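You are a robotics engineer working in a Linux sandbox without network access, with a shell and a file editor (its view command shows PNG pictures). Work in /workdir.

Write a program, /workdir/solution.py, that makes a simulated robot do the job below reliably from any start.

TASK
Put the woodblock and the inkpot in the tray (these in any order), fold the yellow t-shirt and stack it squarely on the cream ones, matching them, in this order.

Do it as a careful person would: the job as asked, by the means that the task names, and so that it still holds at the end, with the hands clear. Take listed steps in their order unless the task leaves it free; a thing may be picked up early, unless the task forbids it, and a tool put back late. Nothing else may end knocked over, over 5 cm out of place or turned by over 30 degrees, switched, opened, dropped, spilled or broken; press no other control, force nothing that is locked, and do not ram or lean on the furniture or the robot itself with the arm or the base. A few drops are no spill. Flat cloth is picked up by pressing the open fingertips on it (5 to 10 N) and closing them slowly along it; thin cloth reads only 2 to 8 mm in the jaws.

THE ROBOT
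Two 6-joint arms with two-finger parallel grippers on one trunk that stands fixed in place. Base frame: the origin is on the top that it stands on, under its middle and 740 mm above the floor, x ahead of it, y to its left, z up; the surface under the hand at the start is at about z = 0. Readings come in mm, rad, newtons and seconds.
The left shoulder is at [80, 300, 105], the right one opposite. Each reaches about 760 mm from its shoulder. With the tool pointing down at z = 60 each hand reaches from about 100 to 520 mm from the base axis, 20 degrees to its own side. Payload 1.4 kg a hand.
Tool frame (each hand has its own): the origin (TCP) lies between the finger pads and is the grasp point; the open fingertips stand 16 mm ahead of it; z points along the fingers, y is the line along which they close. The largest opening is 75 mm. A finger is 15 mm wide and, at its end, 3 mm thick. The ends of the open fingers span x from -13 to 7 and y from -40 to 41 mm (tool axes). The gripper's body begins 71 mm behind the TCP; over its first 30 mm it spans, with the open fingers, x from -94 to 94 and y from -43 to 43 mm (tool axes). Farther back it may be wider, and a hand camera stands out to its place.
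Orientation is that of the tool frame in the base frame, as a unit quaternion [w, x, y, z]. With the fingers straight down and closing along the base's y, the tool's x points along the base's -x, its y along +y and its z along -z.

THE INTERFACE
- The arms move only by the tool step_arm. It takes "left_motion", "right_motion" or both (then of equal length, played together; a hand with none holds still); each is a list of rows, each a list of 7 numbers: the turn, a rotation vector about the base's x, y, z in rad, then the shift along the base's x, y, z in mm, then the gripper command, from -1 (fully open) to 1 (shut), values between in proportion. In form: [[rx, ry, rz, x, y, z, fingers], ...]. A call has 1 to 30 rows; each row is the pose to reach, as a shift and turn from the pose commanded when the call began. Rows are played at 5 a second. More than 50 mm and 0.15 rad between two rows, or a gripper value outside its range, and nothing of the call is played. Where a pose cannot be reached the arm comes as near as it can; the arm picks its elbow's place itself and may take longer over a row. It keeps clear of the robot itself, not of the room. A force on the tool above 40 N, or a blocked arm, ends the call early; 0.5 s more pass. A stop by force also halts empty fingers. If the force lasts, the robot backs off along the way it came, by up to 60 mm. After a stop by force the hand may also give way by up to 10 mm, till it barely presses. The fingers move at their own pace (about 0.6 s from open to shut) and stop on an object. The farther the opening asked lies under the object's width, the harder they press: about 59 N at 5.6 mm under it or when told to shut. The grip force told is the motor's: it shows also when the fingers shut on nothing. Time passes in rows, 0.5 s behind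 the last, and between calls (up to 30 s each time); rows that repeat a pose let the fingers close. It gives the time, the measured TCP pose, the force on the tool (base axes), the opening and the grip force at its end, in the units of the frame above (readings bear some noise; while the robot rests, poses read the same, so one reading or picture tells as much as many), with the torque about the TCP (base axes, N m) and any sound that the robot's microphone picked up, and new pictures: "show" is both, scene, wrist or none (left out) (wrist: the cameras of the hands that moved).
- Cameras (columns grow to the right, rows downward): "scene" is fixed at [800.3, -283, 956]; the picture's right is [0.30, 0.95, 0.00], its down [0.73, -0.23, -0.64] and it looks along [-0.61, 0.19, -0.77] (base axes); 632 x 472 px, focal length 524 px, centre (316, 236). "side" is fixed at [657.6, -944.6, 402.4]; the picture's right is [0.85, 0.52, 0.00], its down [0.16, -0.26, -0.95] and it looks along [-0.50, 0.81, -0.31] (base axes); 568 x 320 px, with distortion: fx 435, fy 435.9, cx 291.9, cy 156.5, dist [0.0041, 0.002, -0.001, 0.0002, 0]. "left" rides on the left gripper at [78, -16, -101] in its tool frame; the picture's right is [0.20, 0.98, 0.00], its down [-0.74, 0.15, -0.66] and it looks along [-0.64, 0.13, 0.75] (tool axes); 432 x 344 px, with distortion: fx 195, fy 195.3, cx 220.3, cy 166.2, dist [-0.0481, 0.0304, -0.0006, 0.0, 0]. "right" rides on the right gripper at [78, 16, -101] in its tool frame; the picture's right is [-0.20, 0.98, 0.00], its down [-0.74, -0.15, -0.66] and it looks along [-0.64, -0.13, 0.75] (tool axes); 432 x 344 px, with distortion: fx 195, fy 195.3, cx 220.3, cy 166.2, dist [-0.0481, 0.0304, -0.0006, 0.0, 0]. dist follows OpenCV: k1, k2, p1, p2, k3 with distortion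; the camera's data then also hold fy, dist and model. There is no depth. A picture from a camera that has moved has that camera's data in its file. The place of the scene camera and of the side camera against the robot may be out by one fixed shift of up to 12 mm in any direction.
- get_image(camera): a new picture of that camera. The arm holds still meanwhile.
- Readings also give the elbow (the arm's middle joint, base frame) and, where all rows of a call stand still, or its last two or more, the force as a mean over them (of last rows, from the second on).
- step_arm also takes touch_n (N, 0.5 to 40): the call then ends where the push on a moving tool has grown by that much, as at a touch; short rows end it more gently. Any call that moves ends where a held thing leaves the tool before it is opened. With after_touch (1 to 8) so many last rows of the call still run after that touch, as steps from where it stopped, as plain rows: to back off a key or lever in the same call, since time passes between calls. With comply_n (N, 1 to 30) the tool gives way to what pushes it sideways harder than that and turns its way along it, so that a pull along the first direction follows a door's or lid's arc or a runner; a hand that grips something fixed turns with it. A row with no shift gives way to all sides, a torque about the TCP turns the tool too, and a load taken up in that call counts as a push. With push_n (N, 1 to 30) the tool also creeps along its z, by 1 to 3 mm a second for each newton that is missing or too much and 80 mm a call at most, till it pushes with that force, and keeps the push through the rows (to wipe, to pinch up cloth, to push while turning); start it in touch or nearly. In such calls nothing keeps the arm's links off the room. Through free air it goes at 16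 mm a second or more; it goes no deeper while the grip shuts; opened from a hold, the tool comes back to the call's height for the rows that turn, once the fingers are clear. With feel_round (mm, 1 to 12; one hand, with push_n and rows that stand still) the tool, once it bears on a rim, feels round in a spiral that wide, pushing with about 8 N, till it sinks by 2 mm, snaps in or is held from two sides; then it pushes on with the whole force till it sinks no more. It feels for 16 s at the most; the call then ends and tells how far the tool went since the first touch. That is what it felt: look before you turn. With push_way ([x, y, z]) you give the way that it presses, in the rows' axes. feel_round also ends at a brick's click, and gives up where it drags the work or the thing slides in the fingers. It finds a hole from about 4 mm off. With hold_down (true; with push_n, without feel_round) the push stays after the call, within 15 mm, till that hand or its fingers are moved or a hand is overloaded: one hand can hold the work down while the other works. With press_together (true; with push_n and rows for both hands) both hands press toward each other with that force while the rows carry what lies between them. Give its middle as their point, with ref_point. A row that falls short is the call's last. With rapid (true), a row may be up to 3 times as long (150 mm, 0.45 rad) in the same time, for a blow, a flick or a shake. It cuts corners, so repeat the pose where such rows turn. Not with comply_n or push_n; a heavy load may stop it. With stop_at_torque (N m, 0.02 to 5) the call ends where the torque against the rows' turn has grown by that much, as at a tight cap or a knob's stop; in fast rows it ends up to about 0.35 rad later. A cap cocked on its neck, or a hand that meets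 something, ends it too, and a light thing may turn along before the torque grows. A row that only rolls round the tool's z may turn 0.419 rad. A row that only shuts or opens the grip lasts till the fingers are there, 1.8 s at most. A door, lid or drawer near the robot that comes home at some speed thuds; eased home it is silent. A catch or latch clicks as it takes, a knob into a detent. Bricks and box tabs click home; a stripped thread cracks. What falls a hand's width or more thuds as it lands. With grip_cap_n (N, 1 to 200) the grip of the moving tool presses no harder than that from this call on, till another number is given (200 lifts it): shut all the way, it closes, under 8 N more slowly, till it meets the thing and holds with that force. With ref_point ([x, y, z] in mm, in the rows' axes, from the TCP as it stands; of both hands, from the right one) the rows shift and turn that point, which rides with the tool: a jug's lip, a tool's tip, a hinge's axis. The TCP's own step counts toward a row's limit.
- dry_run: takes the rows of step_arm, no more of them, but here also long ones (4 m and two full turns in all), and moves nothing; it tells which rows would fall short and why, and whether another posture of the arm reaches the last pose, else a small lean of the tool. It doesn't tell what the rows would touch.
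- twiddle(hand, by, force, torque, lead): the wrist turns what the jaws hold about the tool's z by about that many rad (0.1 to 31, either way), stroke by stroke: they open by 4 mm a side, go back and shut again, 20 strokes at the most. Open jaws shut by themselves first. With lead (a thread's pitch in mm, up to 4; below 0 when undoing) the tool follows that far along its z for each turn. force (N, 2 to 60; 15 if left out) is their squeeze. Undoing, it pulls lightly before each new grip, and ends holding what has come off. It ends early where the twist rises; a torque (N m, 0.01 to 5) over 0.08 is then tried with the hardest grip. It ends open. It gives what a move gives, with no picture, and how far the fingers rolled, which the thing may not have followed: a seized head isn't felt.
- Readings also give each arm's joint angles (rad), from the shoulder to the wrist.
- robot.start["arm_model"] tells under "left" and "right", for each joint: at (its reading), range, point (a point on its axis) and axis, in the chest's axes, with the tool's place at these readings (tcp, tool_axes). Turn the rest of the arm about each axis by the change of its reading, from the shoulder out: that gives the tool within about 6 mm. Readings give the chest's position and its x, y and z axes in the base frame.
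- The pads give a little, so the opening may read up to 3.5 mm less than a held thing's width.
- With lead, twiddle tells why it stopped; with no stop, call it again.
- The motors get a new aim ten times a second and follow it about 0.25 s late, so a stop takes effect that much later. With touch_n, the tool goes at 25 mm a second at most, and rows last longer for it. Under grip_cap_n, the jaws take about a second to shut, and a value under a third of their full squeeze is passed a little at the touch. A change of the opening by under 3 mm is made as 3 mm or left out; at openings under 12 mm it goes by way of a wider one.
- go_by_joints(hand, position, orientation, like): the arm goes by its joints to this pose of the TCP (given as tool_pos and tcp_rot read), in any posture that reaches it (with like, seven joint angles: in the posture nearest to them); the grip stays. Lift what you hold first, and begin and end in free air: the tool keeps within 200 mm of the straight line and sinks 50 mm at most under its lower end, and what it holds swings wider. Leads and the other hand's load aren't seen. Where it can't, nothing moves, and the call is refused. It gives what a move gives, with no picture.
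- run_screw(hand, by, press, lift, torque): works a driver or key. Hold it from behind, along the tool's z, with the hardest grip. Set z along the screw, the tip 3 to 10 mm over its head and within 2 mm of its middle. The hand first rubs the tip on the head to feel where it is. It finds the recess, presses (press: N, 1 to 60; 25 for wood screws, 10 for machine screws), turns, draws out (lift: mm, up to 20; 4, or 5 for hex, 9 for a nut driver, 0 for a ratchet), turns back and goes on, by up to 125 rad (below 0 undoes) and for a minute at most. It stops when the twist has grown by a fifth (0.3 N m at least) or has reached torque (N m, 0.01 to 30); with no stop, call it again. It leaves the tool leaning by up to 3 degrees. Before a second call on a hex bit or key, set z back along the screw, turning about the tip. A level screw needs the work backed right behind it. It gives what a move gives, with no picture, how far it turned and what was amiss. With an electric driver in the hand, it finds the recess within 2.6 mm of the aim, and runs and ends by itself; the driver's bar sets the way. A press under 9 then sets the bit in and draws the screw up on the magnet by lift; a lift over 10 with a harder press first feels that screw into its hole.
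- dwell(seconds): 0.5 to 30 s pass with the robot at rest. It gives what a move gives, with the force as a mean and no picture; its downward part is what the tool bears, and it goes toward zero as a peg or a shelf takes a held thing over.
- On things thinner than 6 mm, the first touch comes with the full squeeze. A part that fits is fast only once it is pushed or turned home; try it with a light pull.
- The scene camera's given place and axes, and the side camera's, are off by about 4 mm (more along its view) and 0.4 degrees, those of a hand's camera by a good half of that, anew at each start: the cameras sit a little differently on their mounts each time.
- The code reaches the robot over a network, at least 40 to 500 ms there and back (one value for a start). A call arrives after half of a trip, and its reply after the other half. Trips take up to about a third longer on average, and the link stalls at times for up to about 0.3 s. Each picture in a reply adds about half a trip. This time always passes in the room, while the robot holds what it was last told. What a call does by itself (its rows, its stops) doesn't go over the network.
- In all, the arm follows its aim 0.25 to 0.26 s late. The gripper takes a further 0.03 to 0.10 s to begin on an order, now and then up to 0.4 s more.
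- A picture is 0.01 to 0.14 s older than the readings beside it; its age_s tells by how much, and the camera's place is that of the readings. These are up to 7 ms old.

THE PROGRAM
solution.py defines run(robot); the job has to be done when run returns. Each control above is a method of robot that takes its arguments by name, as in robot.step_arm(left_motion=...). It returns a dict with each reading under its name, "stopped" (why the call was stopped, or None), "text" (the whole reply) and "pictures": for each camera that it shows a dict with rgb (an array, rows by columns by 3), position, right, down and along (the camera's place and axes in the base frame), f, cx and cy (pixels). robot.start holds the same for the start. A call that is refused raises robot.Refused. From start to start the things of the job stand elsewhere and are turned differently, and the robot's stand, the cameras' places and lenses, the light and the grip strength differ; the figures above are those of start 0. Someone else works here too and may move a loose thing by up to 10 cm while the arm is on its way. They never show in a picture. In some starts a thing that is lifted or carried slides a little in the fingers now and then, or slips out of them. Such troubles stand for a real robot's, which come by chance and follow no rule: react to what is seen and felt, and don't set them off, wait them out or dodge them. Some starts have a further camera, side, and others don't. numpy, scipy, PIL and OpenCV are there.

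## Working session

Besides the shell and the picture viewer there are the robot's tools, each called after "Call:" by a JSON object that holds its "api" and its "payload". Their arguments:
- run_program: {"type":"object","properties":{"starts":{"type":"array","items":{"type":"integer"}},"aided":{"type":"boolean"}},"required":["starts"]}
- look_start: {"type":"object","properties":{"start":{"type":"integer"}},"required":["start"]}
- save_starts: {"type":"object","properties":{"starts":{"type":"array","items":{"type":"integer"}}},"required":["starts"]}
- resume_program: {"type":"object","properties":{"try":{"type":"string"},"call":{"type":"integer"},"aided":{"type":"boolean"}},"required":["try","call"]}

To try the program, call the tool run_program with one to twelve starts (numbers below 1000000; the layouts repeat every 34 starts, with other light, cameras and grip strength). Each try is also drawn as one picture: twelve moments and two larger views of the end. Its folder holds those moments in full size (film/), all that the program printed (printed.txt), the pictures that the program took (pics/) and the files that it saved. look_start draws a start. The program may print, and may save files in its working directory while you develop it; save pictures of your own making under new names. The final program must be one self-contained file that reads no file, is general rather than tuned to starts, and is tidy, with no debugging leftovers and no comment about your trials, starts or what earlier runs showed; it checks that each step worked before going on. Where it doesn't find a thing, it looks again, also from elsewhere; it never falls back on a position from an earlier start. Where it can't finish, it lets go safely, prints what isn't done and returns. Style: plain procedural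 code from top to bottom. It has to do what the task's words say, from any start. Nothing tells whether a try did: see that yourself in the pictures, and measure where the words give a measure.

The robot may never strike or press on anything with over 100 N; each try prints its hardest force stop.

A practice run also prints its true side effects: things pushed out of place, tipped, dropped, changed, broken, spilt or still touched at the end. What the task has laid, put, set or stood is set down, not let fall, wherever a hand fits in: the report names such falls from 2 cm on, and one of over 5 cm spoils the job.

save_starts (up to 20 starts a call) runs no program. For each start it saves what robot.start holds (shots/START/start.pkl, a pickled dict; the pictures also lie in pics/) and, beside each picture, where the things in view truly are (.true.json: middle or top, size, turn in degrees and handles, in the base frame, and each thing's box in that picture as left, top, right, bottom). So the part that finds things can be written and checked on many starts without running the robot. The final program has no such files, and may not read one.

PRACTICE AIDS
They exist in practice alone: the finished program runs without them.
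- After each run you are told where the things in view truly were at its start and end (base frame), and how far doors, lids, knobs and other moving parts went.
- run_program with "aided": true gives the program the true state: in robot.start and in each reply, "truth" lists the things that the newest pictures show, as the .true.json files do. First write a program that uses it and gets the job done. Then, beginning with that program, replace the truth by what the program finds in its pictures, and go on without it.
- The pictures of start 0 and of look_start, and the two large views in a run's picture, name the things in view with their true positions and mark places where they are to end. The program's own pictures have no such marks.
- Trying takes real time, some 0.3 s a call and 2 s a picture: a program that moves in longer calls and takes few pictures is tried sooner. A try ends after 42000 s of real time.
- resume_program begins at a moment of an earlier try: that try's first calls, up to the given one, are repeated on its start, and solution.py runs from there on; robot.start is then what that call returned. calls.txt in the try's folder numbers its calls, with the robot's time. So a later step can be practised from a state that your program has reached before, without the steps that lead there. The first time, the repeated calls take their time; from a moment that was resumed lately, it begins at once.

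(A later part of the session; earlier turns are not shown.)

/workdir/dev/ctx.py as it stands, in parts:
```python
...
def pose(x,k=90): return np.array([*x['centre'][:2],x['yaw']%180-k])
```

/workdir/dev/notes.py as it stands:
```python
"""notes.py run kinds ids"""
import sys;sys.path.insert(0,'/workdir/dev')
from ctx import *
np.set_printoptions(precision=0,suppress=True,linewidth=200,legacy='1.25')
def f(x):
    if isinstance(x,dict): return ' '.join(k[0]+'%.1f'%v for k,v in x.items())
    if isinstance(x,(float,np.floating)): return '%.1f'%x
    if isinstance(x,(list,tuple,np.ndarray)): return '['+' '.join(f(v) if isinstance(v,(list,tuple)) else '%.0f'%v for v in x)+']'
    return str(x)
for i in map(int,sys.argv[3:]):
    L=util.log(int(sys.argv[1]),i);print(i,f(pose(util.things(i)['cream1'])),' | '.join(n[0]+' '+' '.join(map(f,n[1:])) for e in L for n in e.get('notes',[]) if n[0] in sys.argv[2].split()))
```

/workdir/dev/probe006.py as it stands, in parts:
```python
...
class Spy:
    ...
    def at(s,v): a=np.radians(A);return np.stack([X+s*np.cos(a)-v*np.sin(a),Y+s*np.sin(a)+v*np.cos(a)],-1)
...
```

Call:
{"api": "run_program", "payload": {"starts": [178,180,199,190,172,193,195,197,198,200,201,202], "aided": true}}

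```text
start 178: the program ran to its end; ended at 151 s after 66 calls; force stops 0; side effects: none; picture: runs/011_start178/film.png
truly, at the start (base frame, mm): woodblock middle [487.0, 557.0, 10.0], turned -61.0 degrees; tray top [260.0, 307.0, 10.0], turned 90.0 degrees; inkpot middle [375.0, 519.0, 20.0], turned -121.0 degrees; yellow t-shirt middle [277.0, -207.0, 32.0], its own corners (two of the hem, then the upper outer ends) [[356.0, -217.0, 1.0], [283.0, -212.0, 1.0], [248.0, -100.0, 1.0], [316.0, -293.0, 1.0]], the middle of its top edge [200.0, -168.0, 5.0], 21% lying open; tray middle [260.0, 307.0, 17.0], turned 90.0 degrees; address label middle [265.0, 965.0, 75.0], turned 90.0 degrees; label feeder middle [239.0, 965.0, 38.0], turned 90.0 degrees; purple block middle [400.0, 905.0, 12.0], turned -178.0 degrees; stock board middle [389.0, 307.0, 3.0], turned 90.0 degrees; folded cream t-shirt middle [453.0, 308.0, 37.0], turned 90.0 degrees; slip strop middle [186.0, 585.0, -304.0], turned 94.0 degrees; folded cream t-shirt middle [446.0, 307.0, 16.0], turned 89.0 degrees; slip stone middle [206.0, 735.0, -304.0], turned 95.0 degrees
truly, at the end (base frame, mm): woodblock middle [263.0, 348.0, 20.0], turned -100.0 degrees; tray top [265.0, 312.0, 10.0], turned 86.0 degrees; inkpot middle [254.0, 271.0, 30.0], turned -159.0 degrees; yellow t-shirt middle [469.0, 306.0, 62.0], its own corners (two of the hem, then the upper outer ends) [[390.0, 317.0, 49.0], [421.0, 375.0, 49.0], [507.0, 369.0, 57.0], [505.0, 304.0, 49.0]], the middle of its top edge [383.0, 296.0, 75.0], 26% lying open; tray middle [265.0, 312.0, 17.0], turned 86.0 degrees; stock board middle [394.0, 304.0, 3.0], turned 86.0 degrees; folded cream t-shirt middle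 [458.0, 302.0, 37.0], turned 87.0 degrees; folded cream t-shirt middle [451.0, 304.0, 16.0], turned 85.0 degrees

start 180: the program ran to its end; ended at 157 s after 71 calls; force stops 0; side effects: none; picture: runs/011_start180/film.png
truly, at the start (base frame, mm): woodblock middle [496.0, 589.0, 10.0], turned -72.0 degrees; tray top [230.0, 336.0, 10.0], turned 98.0 degrees; inkpot middle [377.0, 566.0, 20.0], turned -113.0 degrees; yellow t-shirt middle [346.0, -192.0, 32.0], its own corners (two of the hem, then the upper outer ends) [[423.0, -173.0, 1.0], [353.0, -194.0, 1.0], [279.0, -103.0, 1.0], [413.0, -258.0, 1.0]], the middle of its top edge [259.0, -185.0, 5.0], 20% lying open; tray middle [230.0, 336.0, 17.0], turned 98.0 degrees; label feeder middle [239.0, 965.0, 38.0], turned 90.0 degrees; address label middle [265.0, 965.0, 75.0], turned 90.0 degrees; stock board middle [358.0, 354.0, 3.0], turned 98.0 degrees; purple block middle [400.0, 905.0, 12.0], turned -178.0 degrees; folded cream t-shirt middle [421.0, 364.0, 37.0], turned 98.0 degrees; folded cream t-shirt middle [412.0, 356.0, 16.0], turned 97.0 degrees
truly, at the end (base frame, mm): woodblock middle [245.0, 376.0, 20.0], turned -98.0 degrees; tray top [248.0, 338.0, 10.0], turned 91.0 degrees; inkpot middle [241.0, 294.0, 30.0], turned -146.0 degrees; yellow t-shirt middle [435.0, 339.0, 62.0], its own corners (two of the hem, then the upper outer ends) [[374.0, 355.0, 49.0], [359.0, 343.0, 54.0], [465.0, 345.0, 65.0], [456.0, 391.0, 48.0]], the middle of its top edge [334.0, 308.0, 59.0], 24% lying open; tray middle [248.0, 338.0, 17.0], turned 91.0 degrees; stock board middle [378.0, 343.0, 3.0], turned 91.0 degrees; folded cream t-shirt middle [441.0, 347.0,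 37.0], turned 91.0 degrees; folded cream t-shirt middle [434.0, 344.0, 16.0], turned 90.0 degrees
The shirt is not neat yet: it is not square.
Stopped: the shirt does not come out neat. Not done: fold and stack the shirt.

start 199: the program ran to its end; ended at 175 s after 76 calls; force stops 0; side effects: none; picture: runs/011_start199/film.png
truly, at the start (base frame, mm): woodblock middle [465.0, 569.0, 10.0], turned -88.0 degrees; tray top [270.0, 366.0, 10.0], turned 92.0 degrees; inkpot middle [375.0, 552.0, 20.0], turned -92.0 degrees; yellow t-shirt middle [346.0, -286.0, 32.0], its own corners (two of the hem, then the upper outer ends) [[422.0, -264.0, 1.0], [353.0, -288.0, 1.0], [277.0, -200.0, 1.0], [416.0, -349.0, 1.0]], the middle of its top edge [260.0, -282.0, 5.0], 21% lying open; tray middle [270.0, 366.0, 17.0], turned 92.0 degrees; stock board middle [400.0, 371.0, 3.0], turned 92.0 degrees; address label middle [265.0, 965.0, 75.0], turned 90.0 degrees; label feeder middle [239.0, 965.0, 38.0], turned 90.0 degrees; purple block middle [400.0, 905.0, 12.0], turned -178.0 degrees; folded cream t-shirt middle [463.0, 376.0, 37.0], turned 93.0 degrees; folded cream t-shirt middle [453.0, 372.0, 16.0], turned 92.0 degrees
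truly, at the end (base frame, mm): woodblock middle [263.0, 380.0, 20.0], turned 178.0 degrees; tray top [269.0, 344.0, 10.0], turned 88.0 degrees; inkpot middle [269.0, 298.0, 30.0], turned -134.0 degrees; yellow t-shirt middle [482.0, 356.0, 61.0], its own corners (two of the hem, then the upper outer ends) [[408.0, 391.0, 49.0], [425.0, 421.0, 52.0], [503.0, 353.0, 67.0], [507.0, 379.0, 49.0]], the middle of its top edge [400.0, 346.0, 81.0], 23% lying open; tray middle [269.0, 344.0, 17.0], turned 88.0 degrees; stock board middle [399.0, 349.0, 3.0], turned 88.0 degrees; folded cream t-shirt middle [463.0, 348.0, 37.0], turned 88.0 degrees; folded cream t-shirt middle [456.0, 349.0, 16.0], turned 87.0 degrees
The shirt is not neat yet: its size is not that of the pile.
Stopped: the shirt does not come out neat. Not done: fold and stack the shirt.

start 190: the program ran to its end; ended at 138 s after 61 calls; force stops 0; side effects: none; picture: runs/011_start190/film.png
truly, at the start (base frame, mm): woodblock middle [398.0, 214.0, 10.0], turned -75.0 degrees; tray top [170.0, -15.0, 10.0], turned 88.0 degrees; inkpot middle [322.0, 236.0, 20.0], turned -108.0 degrees; yellow t-shirt middle [225.0, -648.0, 32.0], its own corners (two of the hem, then the upper outer ends) [[304.0, -653.0, 1.0], [231.0, -652.0, 1.0], [188.0, -544.0, 1.0], [270.0, -731.0, 1.0]], the middle of its top edge [145.0, -615.0, 5.0], 20% lying open; purple block middle [350.0, 555.0, 12.0], turned -178.0 degrees; folded cream t-shirt middle [364.0, -21.0, 37.0], turned 88.0 degrees; folded cream t-shirt middle [357.0, -20.0, 16.0], turned 87.0 degrees; stock board middle [300.0, -20.0, 3.0], turned 88.0 degrees; address label middle [215.0, 615.0, 75.0], turned 90.0 degrees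; tray middle [170.0, -15.0, 17.0], turned 88.0 degrees; label feeder middle [189.0, 615.0, 38.0], turned 90.0 degrees
truly, at the end (base frame, mm): woodblock middle [168.0, 24.0, 20.0], turned 0.0 degrees; tray top [171.0, -15.0, 10.0], turned 88.0 degrees; inkpot middle [168.0, -55.0, 30.0], turned -93.0 degrees; yellow t-shirt middle [389.0, -25.0, 59.0], its own corners (two of the hem, then the upper outer ends) [[347.0, 10.0, 49.0], [277.0, 64.0, 51.0], [389.0, -44.0, 66.0], [363.0, -4.0, 50.0]], the middle of its top edge [281.0, -10.0, 54.0], 28% lying open; folded cream t-shirt middle [364.0, -21.0, 37.0], turned 87.0 degrees; stock board middle [300.0, -20.0, 3.0], turned 88.0 degrees; folded cream t-shirt middle [357.0, -20.0, 16.0], turned 87.0 degrees; tray middle [171.0, -15.0, 17.0], turned 88.0 degrees

start 172: the program ran to its end; ended at 191 s after 66 calls; force stops 0; side effects: none; picture: runs/011_start172/film.png
truly, at the start (base frame, mm): woodblock middle [435.0, 218.0, 10.0], turned -82.0 degrees; tray top [208.0, 39.0, 10.0], turned 90.0 degrees; inkpot middle [345.0, 228.0, 20.0], turned -68.0 degrees; yellow t-shirt middle [174.0, -576.0, 32.0], its own corners (two of the hem, then the upper outer ends) [[251.0, -596.0, 1.0], [180.0, -582.0, 1.0], [158.0, -467.0, 1.0], [203.0, -666.0, 1.0]], the middle of its top edge [102.0, -529.0, 5.0], 20% lying open; folded cream t-shirt middle [401.0, 40.0, 37.0], turned 90.0 degrees; folded cream t-shirt middle [394.0, 39.0, 16.0], turned 89.0 degrees; purple block middle [350.0, 555.0, 12.0], turned -178.0 degrees; stock board middle [338.0, 38.0, 3.0], turned 90.0 degrees; tray middle [208.0, 39.0, 17.0], turned 90.0 degrees; address label middle [215.0, 615.0,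 75.0], turned 90.0 degrees; label feeder middle [189.0, 615.0, 38.0], turned 90.0 degrees
truly, at the end (base frame, mm): woodblock middle [207.0, 73.0, 20.0], turned 0.0 degrees; inkpot middle [207.0, -4.0, 30.0], turned -59.0 degrees; yellow t-shirt middle [428.0, 30.0, 54.0], its own corners (two of the hem, then the upper outer ends) [[456.0, 9.0, 52.0], [483.0, 66.0, 49.0], [321.0, 29.0, 60.0], [393.0, 71.0, 49.0]], the middle of its top edge [282.0, 37.0, 35.0], 34% lying open; folded cream t-shirt middle [402.0, 39.0, 37.0], turned 89.0 degrees; stock board middle [338.0, 38.0, 3.0], turned 89.0 degrees; folded cream t-shirt middle [394.0, 39.0, 16.0], turned 88.0 degrees; tray middle [208.0, 39.0, 17.0], turned 89.0 degrees
The shirt is not neat yet: its size is not that of the pile, its edges are not those of the pile.
Stopped: the shirt does not come out neat. Not done: fold and stack the shirt.

start 193: the program ran to its end; ended at 138 s after 56 calls; force stops 0; side effects: none; picture: runs/011_start193/film.png
truly, at the start (base frame, mm): woodblock middle [460.0, 314.0, 10.0], turned -82.0 degrees; tray top [241.0, 138.0, 10.0], turned 81.0 degrees; inkpot middle [365.0, 348.0, 20.0], turned -72.0 degrees; yellow t-shirt middle [273.0, -422.0, 32.0], its own corners (two of the hem, then the upper outer ends) [[352.0, -419.0, 1.0], [279.0, -426.0, 1.0], [225.0, -323.0, 1.0], [326.0, -500.0, 1.0]], the middle of its top edge [190.0, -398.0, 5.0], 20% lying open; folded cream t-shirt middle [433.0, 110.0, 37.0], turned 82.0 degrees; stock board middle [370.0, 117.0, 3.0], turned 81.0 degrees; folded cream t-shirt middle [426.0, 116.0, 16.0], turned 80.0 degrees; tray middle [241.0, 138.0, 17.0], turned 81.0 degrees; purple block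 middle [400.0, 705.0, 12.0], turned -178.0 degrees
truly, at the end (base frame, mm): woodblock middle [248.0, 179.0, 20.0], turned -11.0 degrees; tray top [242.0, 137.0, 10.0], turned 81.0 degrees; inkpot middle [237.0, 105.0, 30.0], turned -92.0 degrees; yellow t-shirt middle [443.0, 123.0, 59.0], its own corners (two of the hem, then the upper outer ends) [[421.0, 77.0, 67.0], [354.0, 184.0, 49.0], [386.0, 145.0, 48.0], [457.0, 164.0, 69.0]], the middle of its top edge [340.0, 116.0, 59.0], 28% lying open; folded cream t-shirt middle [434.0, 108.0, 37.0], turned 82.0 degrees; stock board middle [370.0, 117.0, 3.0], turned 81.0 degrees; folded cream t-shirt middle [426.0, 115.0, 16.0], turned 80.0 degrees; tray middle [242.0, 137.0, 17.0], turned 81.0 degrees
STOP take_side.pinch stopped in row 5 (right hand): the held thing left the tool; the commanded pose is now the measured one []

start 195: the program ran to its end; ended at 137 s after 58 calls; force stops 0; side effects: none; picture: runs/011_start195/film.png
truly, at the start (base frame, mm): woodblock middle [405.0, 220.0, 10.0], turned -78.0 degrees; tray top [205.0, -13.0, 10.0], turned 95.0 degrees; inkpot middle [309.0, 199.0, 20.0], turned -72.0 degrees; yellow t-shirt middle [300.0, -613.0, 32.0], its own corners (two of the hem, then the upper outer ends) [[379.0, -615.0, 1.0], [307.0, -617.0, 1.0], [259.0, -510.0, 1.0], [348.0, -694.0, 1.0]], the middle of its top edge [219.0, -583.0, 5.0], 20% lying open; purple block middle [350.0, 555.0, 12.0], turned -178.0 degrees; folded cream t-shirt middle [398.0, 7.0, 37.0], turned 96.0 degrees; folded cream t-shirt middle [389.0, 1.0, 16.0], turned 94.0 degrees; stock board middle [335.0, -1.0, 3.0], turned 95.0 degrees; tray middle [205.0, -13.0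, 17.0], turned 95.0 degrees; label feeder middle [189.0, 615.0, 38.0], turned 90.0 degrees
truly, at the end (base frame, mm): woodblock middle [202.0, 28.0, 20.0], turned 5.0 degrees; tray top [205.0, -13.0, 10.0], turned 95.0 degrees; inkpot middle [211.0, -47.0, 30.0], turned -44.0 degrees; yellow t-shirt middle [403.0, 5.0, 60.0], its own corners (two of the hem, then the upper outer ends) [[314.0, 10.0, 49.0], [358.0, 52.0, 55.0], [385.0, -32.0, 60.0], [392.0, 39.0, 49.0]], the middle of its top edge [296.0, -12.0, 57.0], 26% lying open; folded cream t-shirt middle [398.0, 6.0, 37.0], turned 95.0 degrees; stock board middle [335.0, -1.0, 3.0], turned 95.0 degrees; folded cream t-shirt middle [389.0, 0.0, 16.0], turned 94.0 degrees; tray middle [205.0, -13.0, 17.0], turned 95.0 degrees

start 197: the program ran to its end; ended at 139 s after 58 calls; force stops 0; side effects: none; picture: runs/011_start197/film.png
truly, at the start (base frame, mm): woodblock middle [463.0, 187.0, 10.0], turned -98.0 degrees; tray top [178.0, 4.0, 10.0], turned 87.0 degrees; inkpot middle [330.0, 233.0, 20.0], turned -54.0 degrees; yellow t-shirt middle [209.0, -607.0, 32.0], its own corners (two of the hem, then the upper outer ends) [[288.0, -606.0, 1.0], [215.0, -611.0, 1.0], [163.0, -507.0, 1.0], [261.0, -686.0, 1.0]], the middle of its top edge [126.0, -582.0, 5.0], 21% lying open; purple block middle [350.0, 555.0, 12.0], turned -178.0 degrees; folded cream t-shirt middle [371.0, -3.0, 37.0], turned 88.0 degrees; folded cream t-shirt middle [364.0, -2.0, 16.0], turned 87.0 degrees; stock board middle [308.0, -2.0, 3.0], turned 87.0 degrees; address label middle [215.0, 615.0, 75.0], turned 90.0 degrees; tray middle [178.0, 4.0, 17.0], turned 87.0 degrees; label feeder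 middle [189.0, 615.0, 38.0], turned 90.0 degrees
truly, at the end (base frame, mm): woodblock middle [179.0, 42.0, 20.0], turned -1.0 degrees; tray top [178.0, 4.0, 10.0], turned 87.0 degrees; inkpot middle [178.0, -37.0, 30.0], turned -41.0 degrees; yellow t-shirt middle [389.0, -23.0, 60.0], its own corners (two of the hem, then the upper outer ends) [[310.0, 25.0, 49.0], [349.0, -2.0, 65.0], [401.0, -41.0, 58.0], [436.0, 13.0, 49.0]], the middle of its top edge [287.0, -54.0, 71.0], 24% lying open; folded cream t-shirt middle [372.0, -2.0, 37.0], turned 88.0 degrees; stock board middle [308.0, -2.0, 3.0], turned 87.0 degrees; folded cream t-shirt middle [364.0, -2.0, 16.0], turned 87.0 degrees; tray middle [178.0, 4.0, 17.0], turned 87.0 degrees
STOP take_side.pinch stopped in row 5 (right hand): the held thing left the tool; the commanded pose is now the measured one []

start 198: the program ran to its end; ended at 143 s after 58 calls; force stops 0; side effects: none; picture: runs/011_start198/film.png
truly, at the start (base frame, mm): woodblock middle [458.0, 229.0, 10.0], turned -93.0 degrees; tray top [186.0, 32.0, 10.0], turned 81.0 degrees; inkpot middle [345.0, 224.0, 20.0], turned -87.0 degrees; yellow t-shirt middle [242.0, -522.0, 32.0], its own corners (two of the hem, then the upper outer ends) [[321.0, -518.0, 1.0], [249.0, -526.0, 1.0], [192.0, -424.0, 1.0], [297.0, -599.0, 1.0]], the middle of its top edge [158.0, -500.0, 5.0], 20% lying open; purple block middle [350.0, 555.0, 12.0], turned -178.0 degrees; folded cream t-shirt middle [378.0, 4.0, 37.0], turned 82.0 degrees; folded cream t-shirt middle [371.0, 11.0, 16.0], turned 80.0 degrees; stock board middle [314.0, 12.0, 3.0], turned 81.0 degrees; tray middle [186.0, 32.0, 17.0], turned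 81.0 degrees; address label middle [215.0, 615.0, 75.0], turned 90.0 degrees; label feeder middle [189.0, 615.0, 38.0], turned 90.0 degrees
truly, at the end (base frame, mm): woodblock middle [189.0, 72.0, 20.0], turned -7.0 degrees; tray top [186.0, 32.0, 10.0], turned 81.0 degrees; inkpot middle [182.0, -7.0, 30.0], turned -79.0 degrees; yellow t-shirt middle [387.0, 1.0, 61.0], its own corners (two of the hem, then the upper outer ends) [[309.0, 31.0, 49.0], [318.0, 53.0, 52.0], [378.0, -28.0, 66.0], [415.0, -1.0, 49.0]], the middle of its top edge [298.0, 11.0, 54.0], 27% lying open; folded cream t-shirt middle [377.0, 3.0, 37.0], turned 81.0 degrees; stock board middle [315.0, 12.0, 3.0], turned 81.0 degrees; folded cream t-shirt middle [371.0, 10.0, 16.0], turned 80.0 degrees; tray middle [186.0, 32.0, 17.0], turned 81.0 degrees

start 200: the program ran to its end; ended at 136 s after 58 calls; force stops 0; side effects: none; picture: runs/011_start200/film.png
truly, at the start (base frame, mm): woodblock middle [451.0, 213.0, 10.0], turned -70.0 degrees; tray top [179.0, 24.0, 10.0], turned 81.0 degrees; inkpot middle [352.0, 189.0, 20.0], turned -103.0 degrees; yellow t-shirt middle [225.0, -582.0, 32.0], its own corners (two of the hem, then the upper outer ends) [[304.0, -578.0, 1.0], [232.0, -586.0, 1.0], [175.0, -484.0, 1.0], [280.0, -659.0, 1.0]], the middle of its top edge [141.0, -560.0, 5.0], 21% lying open; purple block middle [350.0, 555.0, 12.0], turned -178.0 degrees; folded cream t-shirt middle [370.0, -3.0, 37.0], turned 82.0 degrees; folded cream t-shirt middle [363.0, 3.0, 16.0], turned 80.0 degrees; stock board middle [307.0, 4.0, 3.0], turned 81.0 degrees; tray middle [179.0, 24.0, 17.0], turned 81.0 degrees; address label middle [215.0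, 615.0, 75.0], turned 90.0 degrees; label feeder middle [189.0, 615.0, 38.0], turned 90.0 degrees
truly, at the end (base frame, mm): woodblock middle [185.0, 53.0, 20.0], turned -11.0 degrees; tray top [171.0, 18.0, 10.0], turned 76.0 degrees; inkpot middle [164.0, -27.0, 30.0], turned -96.0 degrees; yellow t-shirt middle [399.0, -3.0, 56.0], its own corners (two of the hem, then the upper outer ends) [[357.0, 55.0, 49.0], [324.0, -21.0, 54.0], [458.0, 79.0, 2.0], [399.0, 3.0, 48.0]], the middle of its top edge [305.0, 18.0, 64.0], 25% lying open; folded cream t-shirt middle [354.0, -36.0, 37.0], turned 73.0 degrees; stock board middle [298.0, -13.0, 3.0], turned 76.0 degrees; folded cream t-shirt middle [350.0, -30.0, 16.0], turned 73.0 degrees; tray middle [171.0, 18.0, 17.0], turned 76.0 degrees

start 201: the program ran to its end; ended at 144 s after 57 calls; force stops 0; side effects: none; picture: runs/011_start201/film.png
truly, at the start (base frame, mm): woodblock middle [411.0, 303.0, 10.0], turned -92.0 degrees; tray top [175.0, 21.0, 10.0], turned 110.0 degrees; inkpot middle [327.0, 290.0, 20.0], turned -56.0 degrees; yellow t-shirt middle [259.0, -514.0, 32.0], its own corners (two of the hem, then the upper outer ends) [[338.0, -521.0, 1.0], [265.0, -519.0, 1.0], [224.0, -409.0, 1.0], [302.0, -598.0, 1.0]], the middle of its top edge [179.0, -479.0, 5.0], 21% lying open; folded cream t-shirt middle [356.0, 91.0, 37.0], turned 111.0 degrees; folded cream t-shirt middle [350.0, 87.0, 16.0], turned 110.0 degrees; stock board middle [297.0, 66.0, 3.0], turned 110.0 degrees; tray middle [175.0, 21.0, 17.0], turned 110.0 degrees; purple block middle [350.0, 655.0, 12.0], turned -178.0 degrees
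truly, at the end (base frame, mm): woodblock middle [166.0, 56.0, 20.0], turned 20.0 degrees; tray top [175.0, 22.0, 10.0], turned 110.0 degrees; inkpot middle [185.0, -18.0, 30.0], turned -33.0 degrees; yellow t-shirt middle [365.0, 97.0, 62.0], its own corners (two of the hem, then the upper outer ends) [[343.0, 62.0, 64.0], [271.0, 75.0, 49.0], [336.0, 115.0, 49.0], [358.0, 139.0, 66.0]], the middle of its top edge [286.0, 54.0, 70.0], 26% lying open; folded cream t-shirt middle [355.0, 89.0, 37.0], turned 111.0 degrees; stock board middle [297.0, 67.0, 3.0], turned 110.0 degrees; folded cream t-shirt middle [349.0, 86.0, 16.0], turned 110.0 degrees; tray middle [175.0, 22.0, 17.0], turned 110.0 degrees
STOP take_side.pinch stopped in row 5 (right hand): the held thing left the tool; the commanded pose is now the measured one []

start 202: the program ran to its end; ended at 150 s after 60 calls; force stops 0; side effects: none; picture: runs/011_start202/film.png
truly, at the start (base frame, mm): woodblock middle [451.0, 197.0, 10.0], turned -96.0 degrees; tray top [214.0, 43.0, 10.0], turned 87.0 degrees; inkpot middle [324.0, 224.0, 20.0], turned -119.0 degrees; yellow t-shirt middle [227.0, -595.0, 32.0], its own corners (two of the hem, then the upper outer ends) [[305.0, -580.0, 1.0], [234.0, -597.0, 1.0], [165.0, -503.0, 1.0], [292.0, -664.0, 1.0]], the middle of its top edge [141.0, -583.0, 5.0], 20% lying open; folded cream t-shirt middle [407.0, 36.0, 37.0], turned 88.0 degrees; folded cream t-shirt middle [400.0, 37.0, 16.0], turned 87.0 degrees; purple block middle [350.0, 555.0, 12.0], turned -178.0 degrees; stock board middle [343.0, 37.0, 3.0], turned 87.0 degrees; tray middle [214.0, 43.0, 17.0], turned 87.0 degrees; address label middle [215.0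, 615.0, 75.0], turned 90.0 degrees; label feeder middle [189.0, 615.0, 38.0], turned 90.0 degrees
truly, at the end (base frame, mm): woodblock middle [220.0, 87.0, 20.0], turned -1.0 degrees; tray top [214.0, 43.0, 10.0], turned 87.0 degrees; inkpot middle [215.0, 6.0, 30.0], turned -112.0 degrees; yellow t-shirt middle [427.0, 34.0, 60.0], its own corners (two of the hem, then the upper outer ends) [[345.0, 81.0, 49.0], [360.0, 72.0, 52.0], [460.0, 60.0, 57.0], [431.0, 47.0, 49.0]], the middle of its top edge [347.0, 31.0, 61.0], 27% lying open; folded cream t-shirt middle [408.0, 36.0, 37.0], turned 87.0 degrees; stock board middle [344.0, 37.0, 3.0], turned 87.0 degrees; folded cream t-shirt middle [400.0, 37.0, 16.0], turned 86.0 degrees; tray middle [214.0, 43.0, 17.0], turned 87.0 degrees
```

```bash
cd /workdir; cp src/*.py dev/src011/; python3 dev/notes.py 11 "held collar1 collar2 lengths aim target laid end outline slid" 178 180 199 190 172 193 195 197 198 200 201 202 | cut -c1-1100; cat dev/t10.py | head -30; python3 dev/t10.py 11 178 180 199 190
```

```text
178 [453 308 0] slid -117.0 [4 -7] | target [235 -94 3] 0.0 1 | held r2.7 | collar1 1.2 [191 -43 -15] [205 -47 -12] | collar2 1.9 [-2 -2] | collar2 2.5 [-1 16] | held l2.1 r2.1 | lengths [202 206 204] [226 -102 4] | aim left [179 95] [186 95] | held l6.8 | aim right [79 95] [94 95] | held r8.9 | laid [-97 -85] [95 75] [-77 -3] 58.0 | outline [-105 -105] [96 101] 81.6 | end [-93 -95] [97 75] [-74 -11] 48.0 | slid 110.3 [-5 -5]
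180 [421 364 8] slid -126.7 [-7 17] | target [235 -80 3] 0.0 1 | held r3.1 | collar1 0.9 [222 -72 -4] [200 -56 -12] | collar2 1.6 [12 18] | collar2 2.6 [14 10] | held l1.5 r2.1 | held l2.5 | lengths [210 202 188] [229 -77 3] | aim left [179 95] [189 95] | held l4.4 | aim right [79 95] [64 95] | held r8.6 | laid [-125 -81] [112 91] [-107 -2] 53.0 | outline [-130 -90] [101 95] 72.6 | end [-129 -88] [110 93] [-107 -38] 42.0 | slid 143.3 [-17 -3]
199 [463 376 3] slid -179.9 [4 7] | target [235 -131 3] 0.0 1 | held r3.0 | collar1 1.8 [228 -157 -3] [200 -162 -12] | collar2 1.9 [-4 -12] | collar2 2.4 [5 3] | held l2.1 r2.3 | lengths [206 202 198] [219 -133 3] | aim left [177 95] [183 95] | held l8.6 | aim right [79 95] [100 95] | held r8.7 | laid [-84 -81] [97 96] [-59 1] 64.0 | outline [-94 -86] [98 100] 86.2 | end [-85 -83] [99 94] [-62 -5] 49.0 | slid 187.2 [0 21] | slid 20.7 [0 21] | slid 20.7 [-0 22]
190 [364 -21 -2] target [237 -60 -1] 48.0 1 | held r2.4 | collar1 1.2 [203 -253 -16] [218 -280 -12] | collar2 2.4 [-2 -7] | collar2 2.6 [3 -1] | held l2.4 r0.0 | held r2.2 | lengths [224 218 212] [240 -55 -2] | aim left [194 99] [196 99] | held l4.6 | aim right [79 91] [70 91] | held r6.2 | laid [-94 -88] [128 86] [-83 11] 41.0 | outline [-90 -98] [129 88] 90.3 | end [-91 -92] [127 86] [-83 7] 32.0
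172 [401 40 0] target [280 -1 0] 48.0 1 | held r5.0 | collar1 1.1 [209 -233 -26] [227 -280 -12] | collar2 2.4 [6 -5] | collar2 2.5 [-7 1] | held l1.6 r2.5 | held l3.1 | lengths [254 254 252] [275 -8 0] | aim left [226 94] [226 94] | held l8.1 | aim right [79 96] [72 96] | held r3.7 | held r4.3 | laid [-128 -93] [145 70] [-120 1] 42.0 | outline [-132 -128] [142 86] 84.9 | end [-126 -98] [147 67] [-120 -4] 38.0
193 [433 110 -8] target [321 165 -8] 48.0 -1 | held r1.9 | collar1 0.7 [203 -219 -15] [212 -236 -12] | collar2 2.1 [11 -4] | collar2 2.8 [7 6] | held l1.9 r2.3 | lengths [216 216 216] [308 153 -8] | aim left [189 -97] [192 -97] | held l4.9 | aim right [79 -93] [80 -93] | held r13.7 | laid [-100 -82] [109 104] [-92 -6] 41.0 | outline [-103 -84] [108 107] 89.7 | end [-100 -83] [108 103] [-94 -5] 32.0
195 [398 7 6] target [294 -49 7] 48.0 1 | held r2.7 | collar1 1.1 [181 -258 -11] [202 -280 -12] | collar2 1.9 [12 -0] | collar2 2.4 [5 2] | held l2.7 r2.3 | lengths [208 202 200] [272 -34 6] | aim left [178 97] [176 97] | held l5.7 | aim right [79 93] [74 93] | held r8.0 | laid [-102 -89] [107 82] [-103 -5] 48.0 | outline [-112 -90] [96 88] 92.8 | end [-103 -90] [108 79] [-103 -9] 34.0
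197 [371 -3 -2] target [265 -36 -1] 48.0 1 | held r2.2 | collar1 1.8 [216 -264 -22] [227 -280 -12] | collar2 2.6 [13 -7] | collar2 2.7 [4 7] | held l2.0 r2.2 | lengths [210 204 200] [252 -34 -1] | aim left [180 95] [186 95] | held l7.8 | aim right [79 95] [69 95] | held r13.4 | laid [-114 -90] [113 78] [-85 -50] 42.0 | outline [-100 -105] [103 74] 85.9 | end [-112 -97] [114 76] [-83 -55] 34.0
198 [378 4 -8] target [255 -16 -7] 48.0 1 | held r2.4 | collar1 1.2 [190 -250 -19] [218 -280 -12] | collar2 1.9 [12 3] | collar2 2.5 [7 0] | held l2.2 r2.2 | lengths [200 196 188] [245 -1 -8] | aim left [170 93] [175 93] | held l4.8 | aim right [79 97] [79 97] | held r7.3 | laid [-110 -84] [108 89] [-77 -1] 45.0 | outline [-110 -94] [95 94] 91.0 | end [-115 -82] [104 90] [-79 -4] 36.0
200 [370 -3 -8] target [247 -14 -8] 48.0 1 | held r2.3 | collar1 1.7 [198 -240 -22] [223 -280 -12] | collar2 2.5 [14 -12] | collar2 2.8 [9 11] | held l1.8 r2.3 | lengths [206 206 202] [245 -17 -9] | aim left [179 93] [186 93] | held l8.5 | aim right [79 97] [87 97] | held r4.8 | laid [-85 -54] [117 123] [-67 31] 59.0 | outline [-101 -84] [119 92] 82.5 | end [-77 -53] [127 149] [-63 37] 43.0
201 [356 91 21] target [229 63 22] 48.0 -1 | held r2.2 | collar1 1.2 [195 -260 -16] [210 -278 -12] | collar2 2.1 [5 -12] | collar2 2.6 [5 -0] | held l2.2 r2.2 | lengths [208 206 206] [229 67 24] | aim left [180 -107] [190 -107] | held l7.1 | aim right [79 -83] [91 -83] | held r12.7 | laid [-93 -74] [96 87] [-73 -5] 63.0 | outline [-114 -93] [100 89] 84.5 | end [-94 -78] [105 87] [-77 -8] 43.0
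202 [407 36 -2] target [292 -15 0] 48.0 1 | held r3.5 | collar1 1.4 [216 -246 -16] [223 -280 -12] | collar2 1.9 [1 -11] | collar2 2.7 [-2 -1] | held l2.0 r1.9 | lengths [208 200 192] [288 -13 -1] | aim left [177 98] [176 98] | held l7.0 | aim right [79 92] [88 92] | held r7.2 | laid [-92 -97] [122 83] [-60 -4] 46.0 | outline [-102 -98] [122 94] 83.3 | end [-91 -99] [123 87] [-61 -8] 37.0
"""per start: after the drag, hang, halved (with the pinch points), side hang, laid"""
import sys;sys.path.insert(0,'/workdir/dev')
from t9 import *
ims=[];labs=[]
for spec in sys.argv[2:]:
    i,k=map(int,(spec+':0').split(':')[:2]);L=util.log(run,i);T0=pose(util.things(i)['cream1'])
    n=[n for n,e in enumerate(L) if any(x[0]=='lengths' for x in e.get('notes',[]))][k];col=[x for x in L[n]['notes'] if x[0]=='lengths'][0][2]
    hov=max(m for m in range(n) if L[m]['tag']=='take_shoulders.hover');c1=[x for e in L[:hov] for x in e.get('notes',[]) if x[0]=='collar1'][-1][2]
    lift=min(m for m in range(hov,n) if L[m]['tag']=='lay_down.carry');at(g,run,i,lift-1);tips=[tip_of(h) for h in HANDS]
    at(g,run,i,max(m for m in range(hov) if 'scene' in L[m]['r']['cams']));im,px=top(look('scene'),placed(c1,90,0),220,4);line(im,px,c1,(0,0,255))
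    for t in tips: cv2.circle(im,tuple(px(t)),3,(255,0,255),-1)
    ims.append(im);labs.append(str(i))
    at(g,run,i,lift);P=(tip_of('left')+tip_of('right'))/2-[0,0,200];ims.append(util.crop(now['pictures']['scene'],P,560,N));labs.append('')
    f=min([m for m in range(n,len(L)) if L[m]['tag']=='fold_sides.carry'] or [len(L)-1]);at(g,run,i,f-1);tips=[tip_of(h) for h in HANDS];w=[now[h+'_grip_width'] for h in HANDS]
    at(g,run,i,n);im,px=top(look('scene'),placed(col,110,0),220,tips[0][2]+5);line(im,px,col,(0,0,255))
    for t in tips: cv2.circle(im,tuple(px(t)),3,(255,0,255),-1)
    ims.append(im);labs.append('halved %.1f %.1f'%tuple(w))
    at(g,run,i,f);P=(tip_of('left')+tip_of('right'))/2-[0,0,160]
    ims.append(util.crop(now['pictures']['scene'],P,480,N) if 'scene' in now['pictures'] else im*0);labs.append('')
    m=[m for m in range(f,len(L)) if 'scene' in L[m]['r']['cams'] and L[m]['tag'].startswith(('flaws','straighten'))]
    if m:
        at(g,run,i,m[0]);im,px=top(look('scene'),T0,160,66);cv2.polylines(im,[px(np.array([placed(T0,*q) for q in SQUARE*[229,189]]))],True,(0,0,255),1)
    ims.append(im);labs.append('')
mont(ims,'/workdir/pics/m.png',5,320,labs)Traceback (most recent call last):
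  File "/workdir/dev/t10.py", line 9, in <module>
    lift=min(m for m in range(hov,n) if L[m]['tag']=='lay_down.carry');at(g,run,i,lift-1);tips=[tip_of(h) for h in HANDS]
ValueError: min() iterable argument is empty
```

View /workdir/pics/m.png

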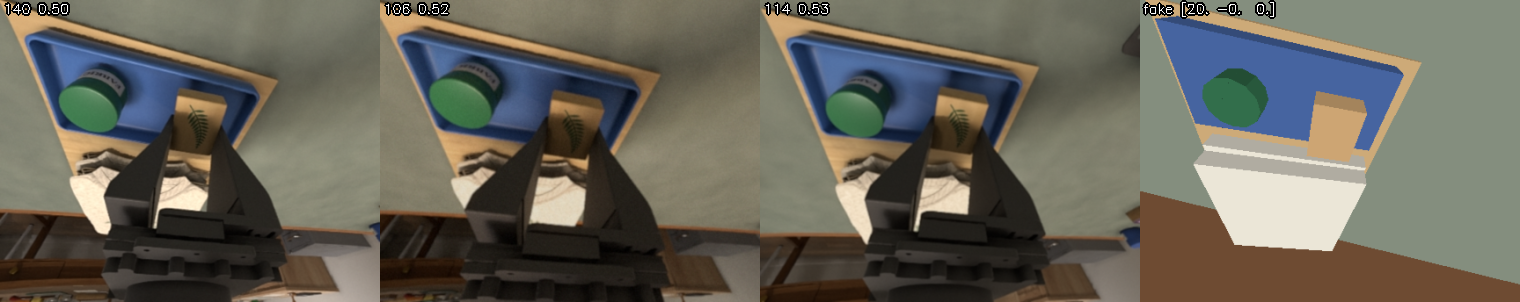

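```bash
cd /workdir && sed -i "s/L\[m\]\['tag'\]=='lay_down.carry'/L[m]['tag'] in('lay_down.carry','halve.carry')/; s/T0=pose(util.things(i)\['cream1'\])/T0=None/" dev/t10.py && python3 - <<'EOF'
p='/workdir/dev/t10.py';s=open(p).read()
s=s.replace("        at(g,run,i,m[0]);im,px","        T0=pose([x for e in L[:m[0]+1] for x in e['r'].get('truth') or [] if x['name'].startswith('folded') and x['centre'][2]>30][-1]);at(g,run,i,m[0]);im,px")
open(p,'w').write(s)
EOF
python3 dev/t10.py 11 178 180 199 190 && cp pics/m.png pics/m1.png && python3 dev/t10.py 11 172 193 195 197 && cp pics/m.png pics/m2.png && python3 dev/t10.py 11 198 200 201 202 && cp pics/m.png pics/m3.png
```

```text
(no output)
```

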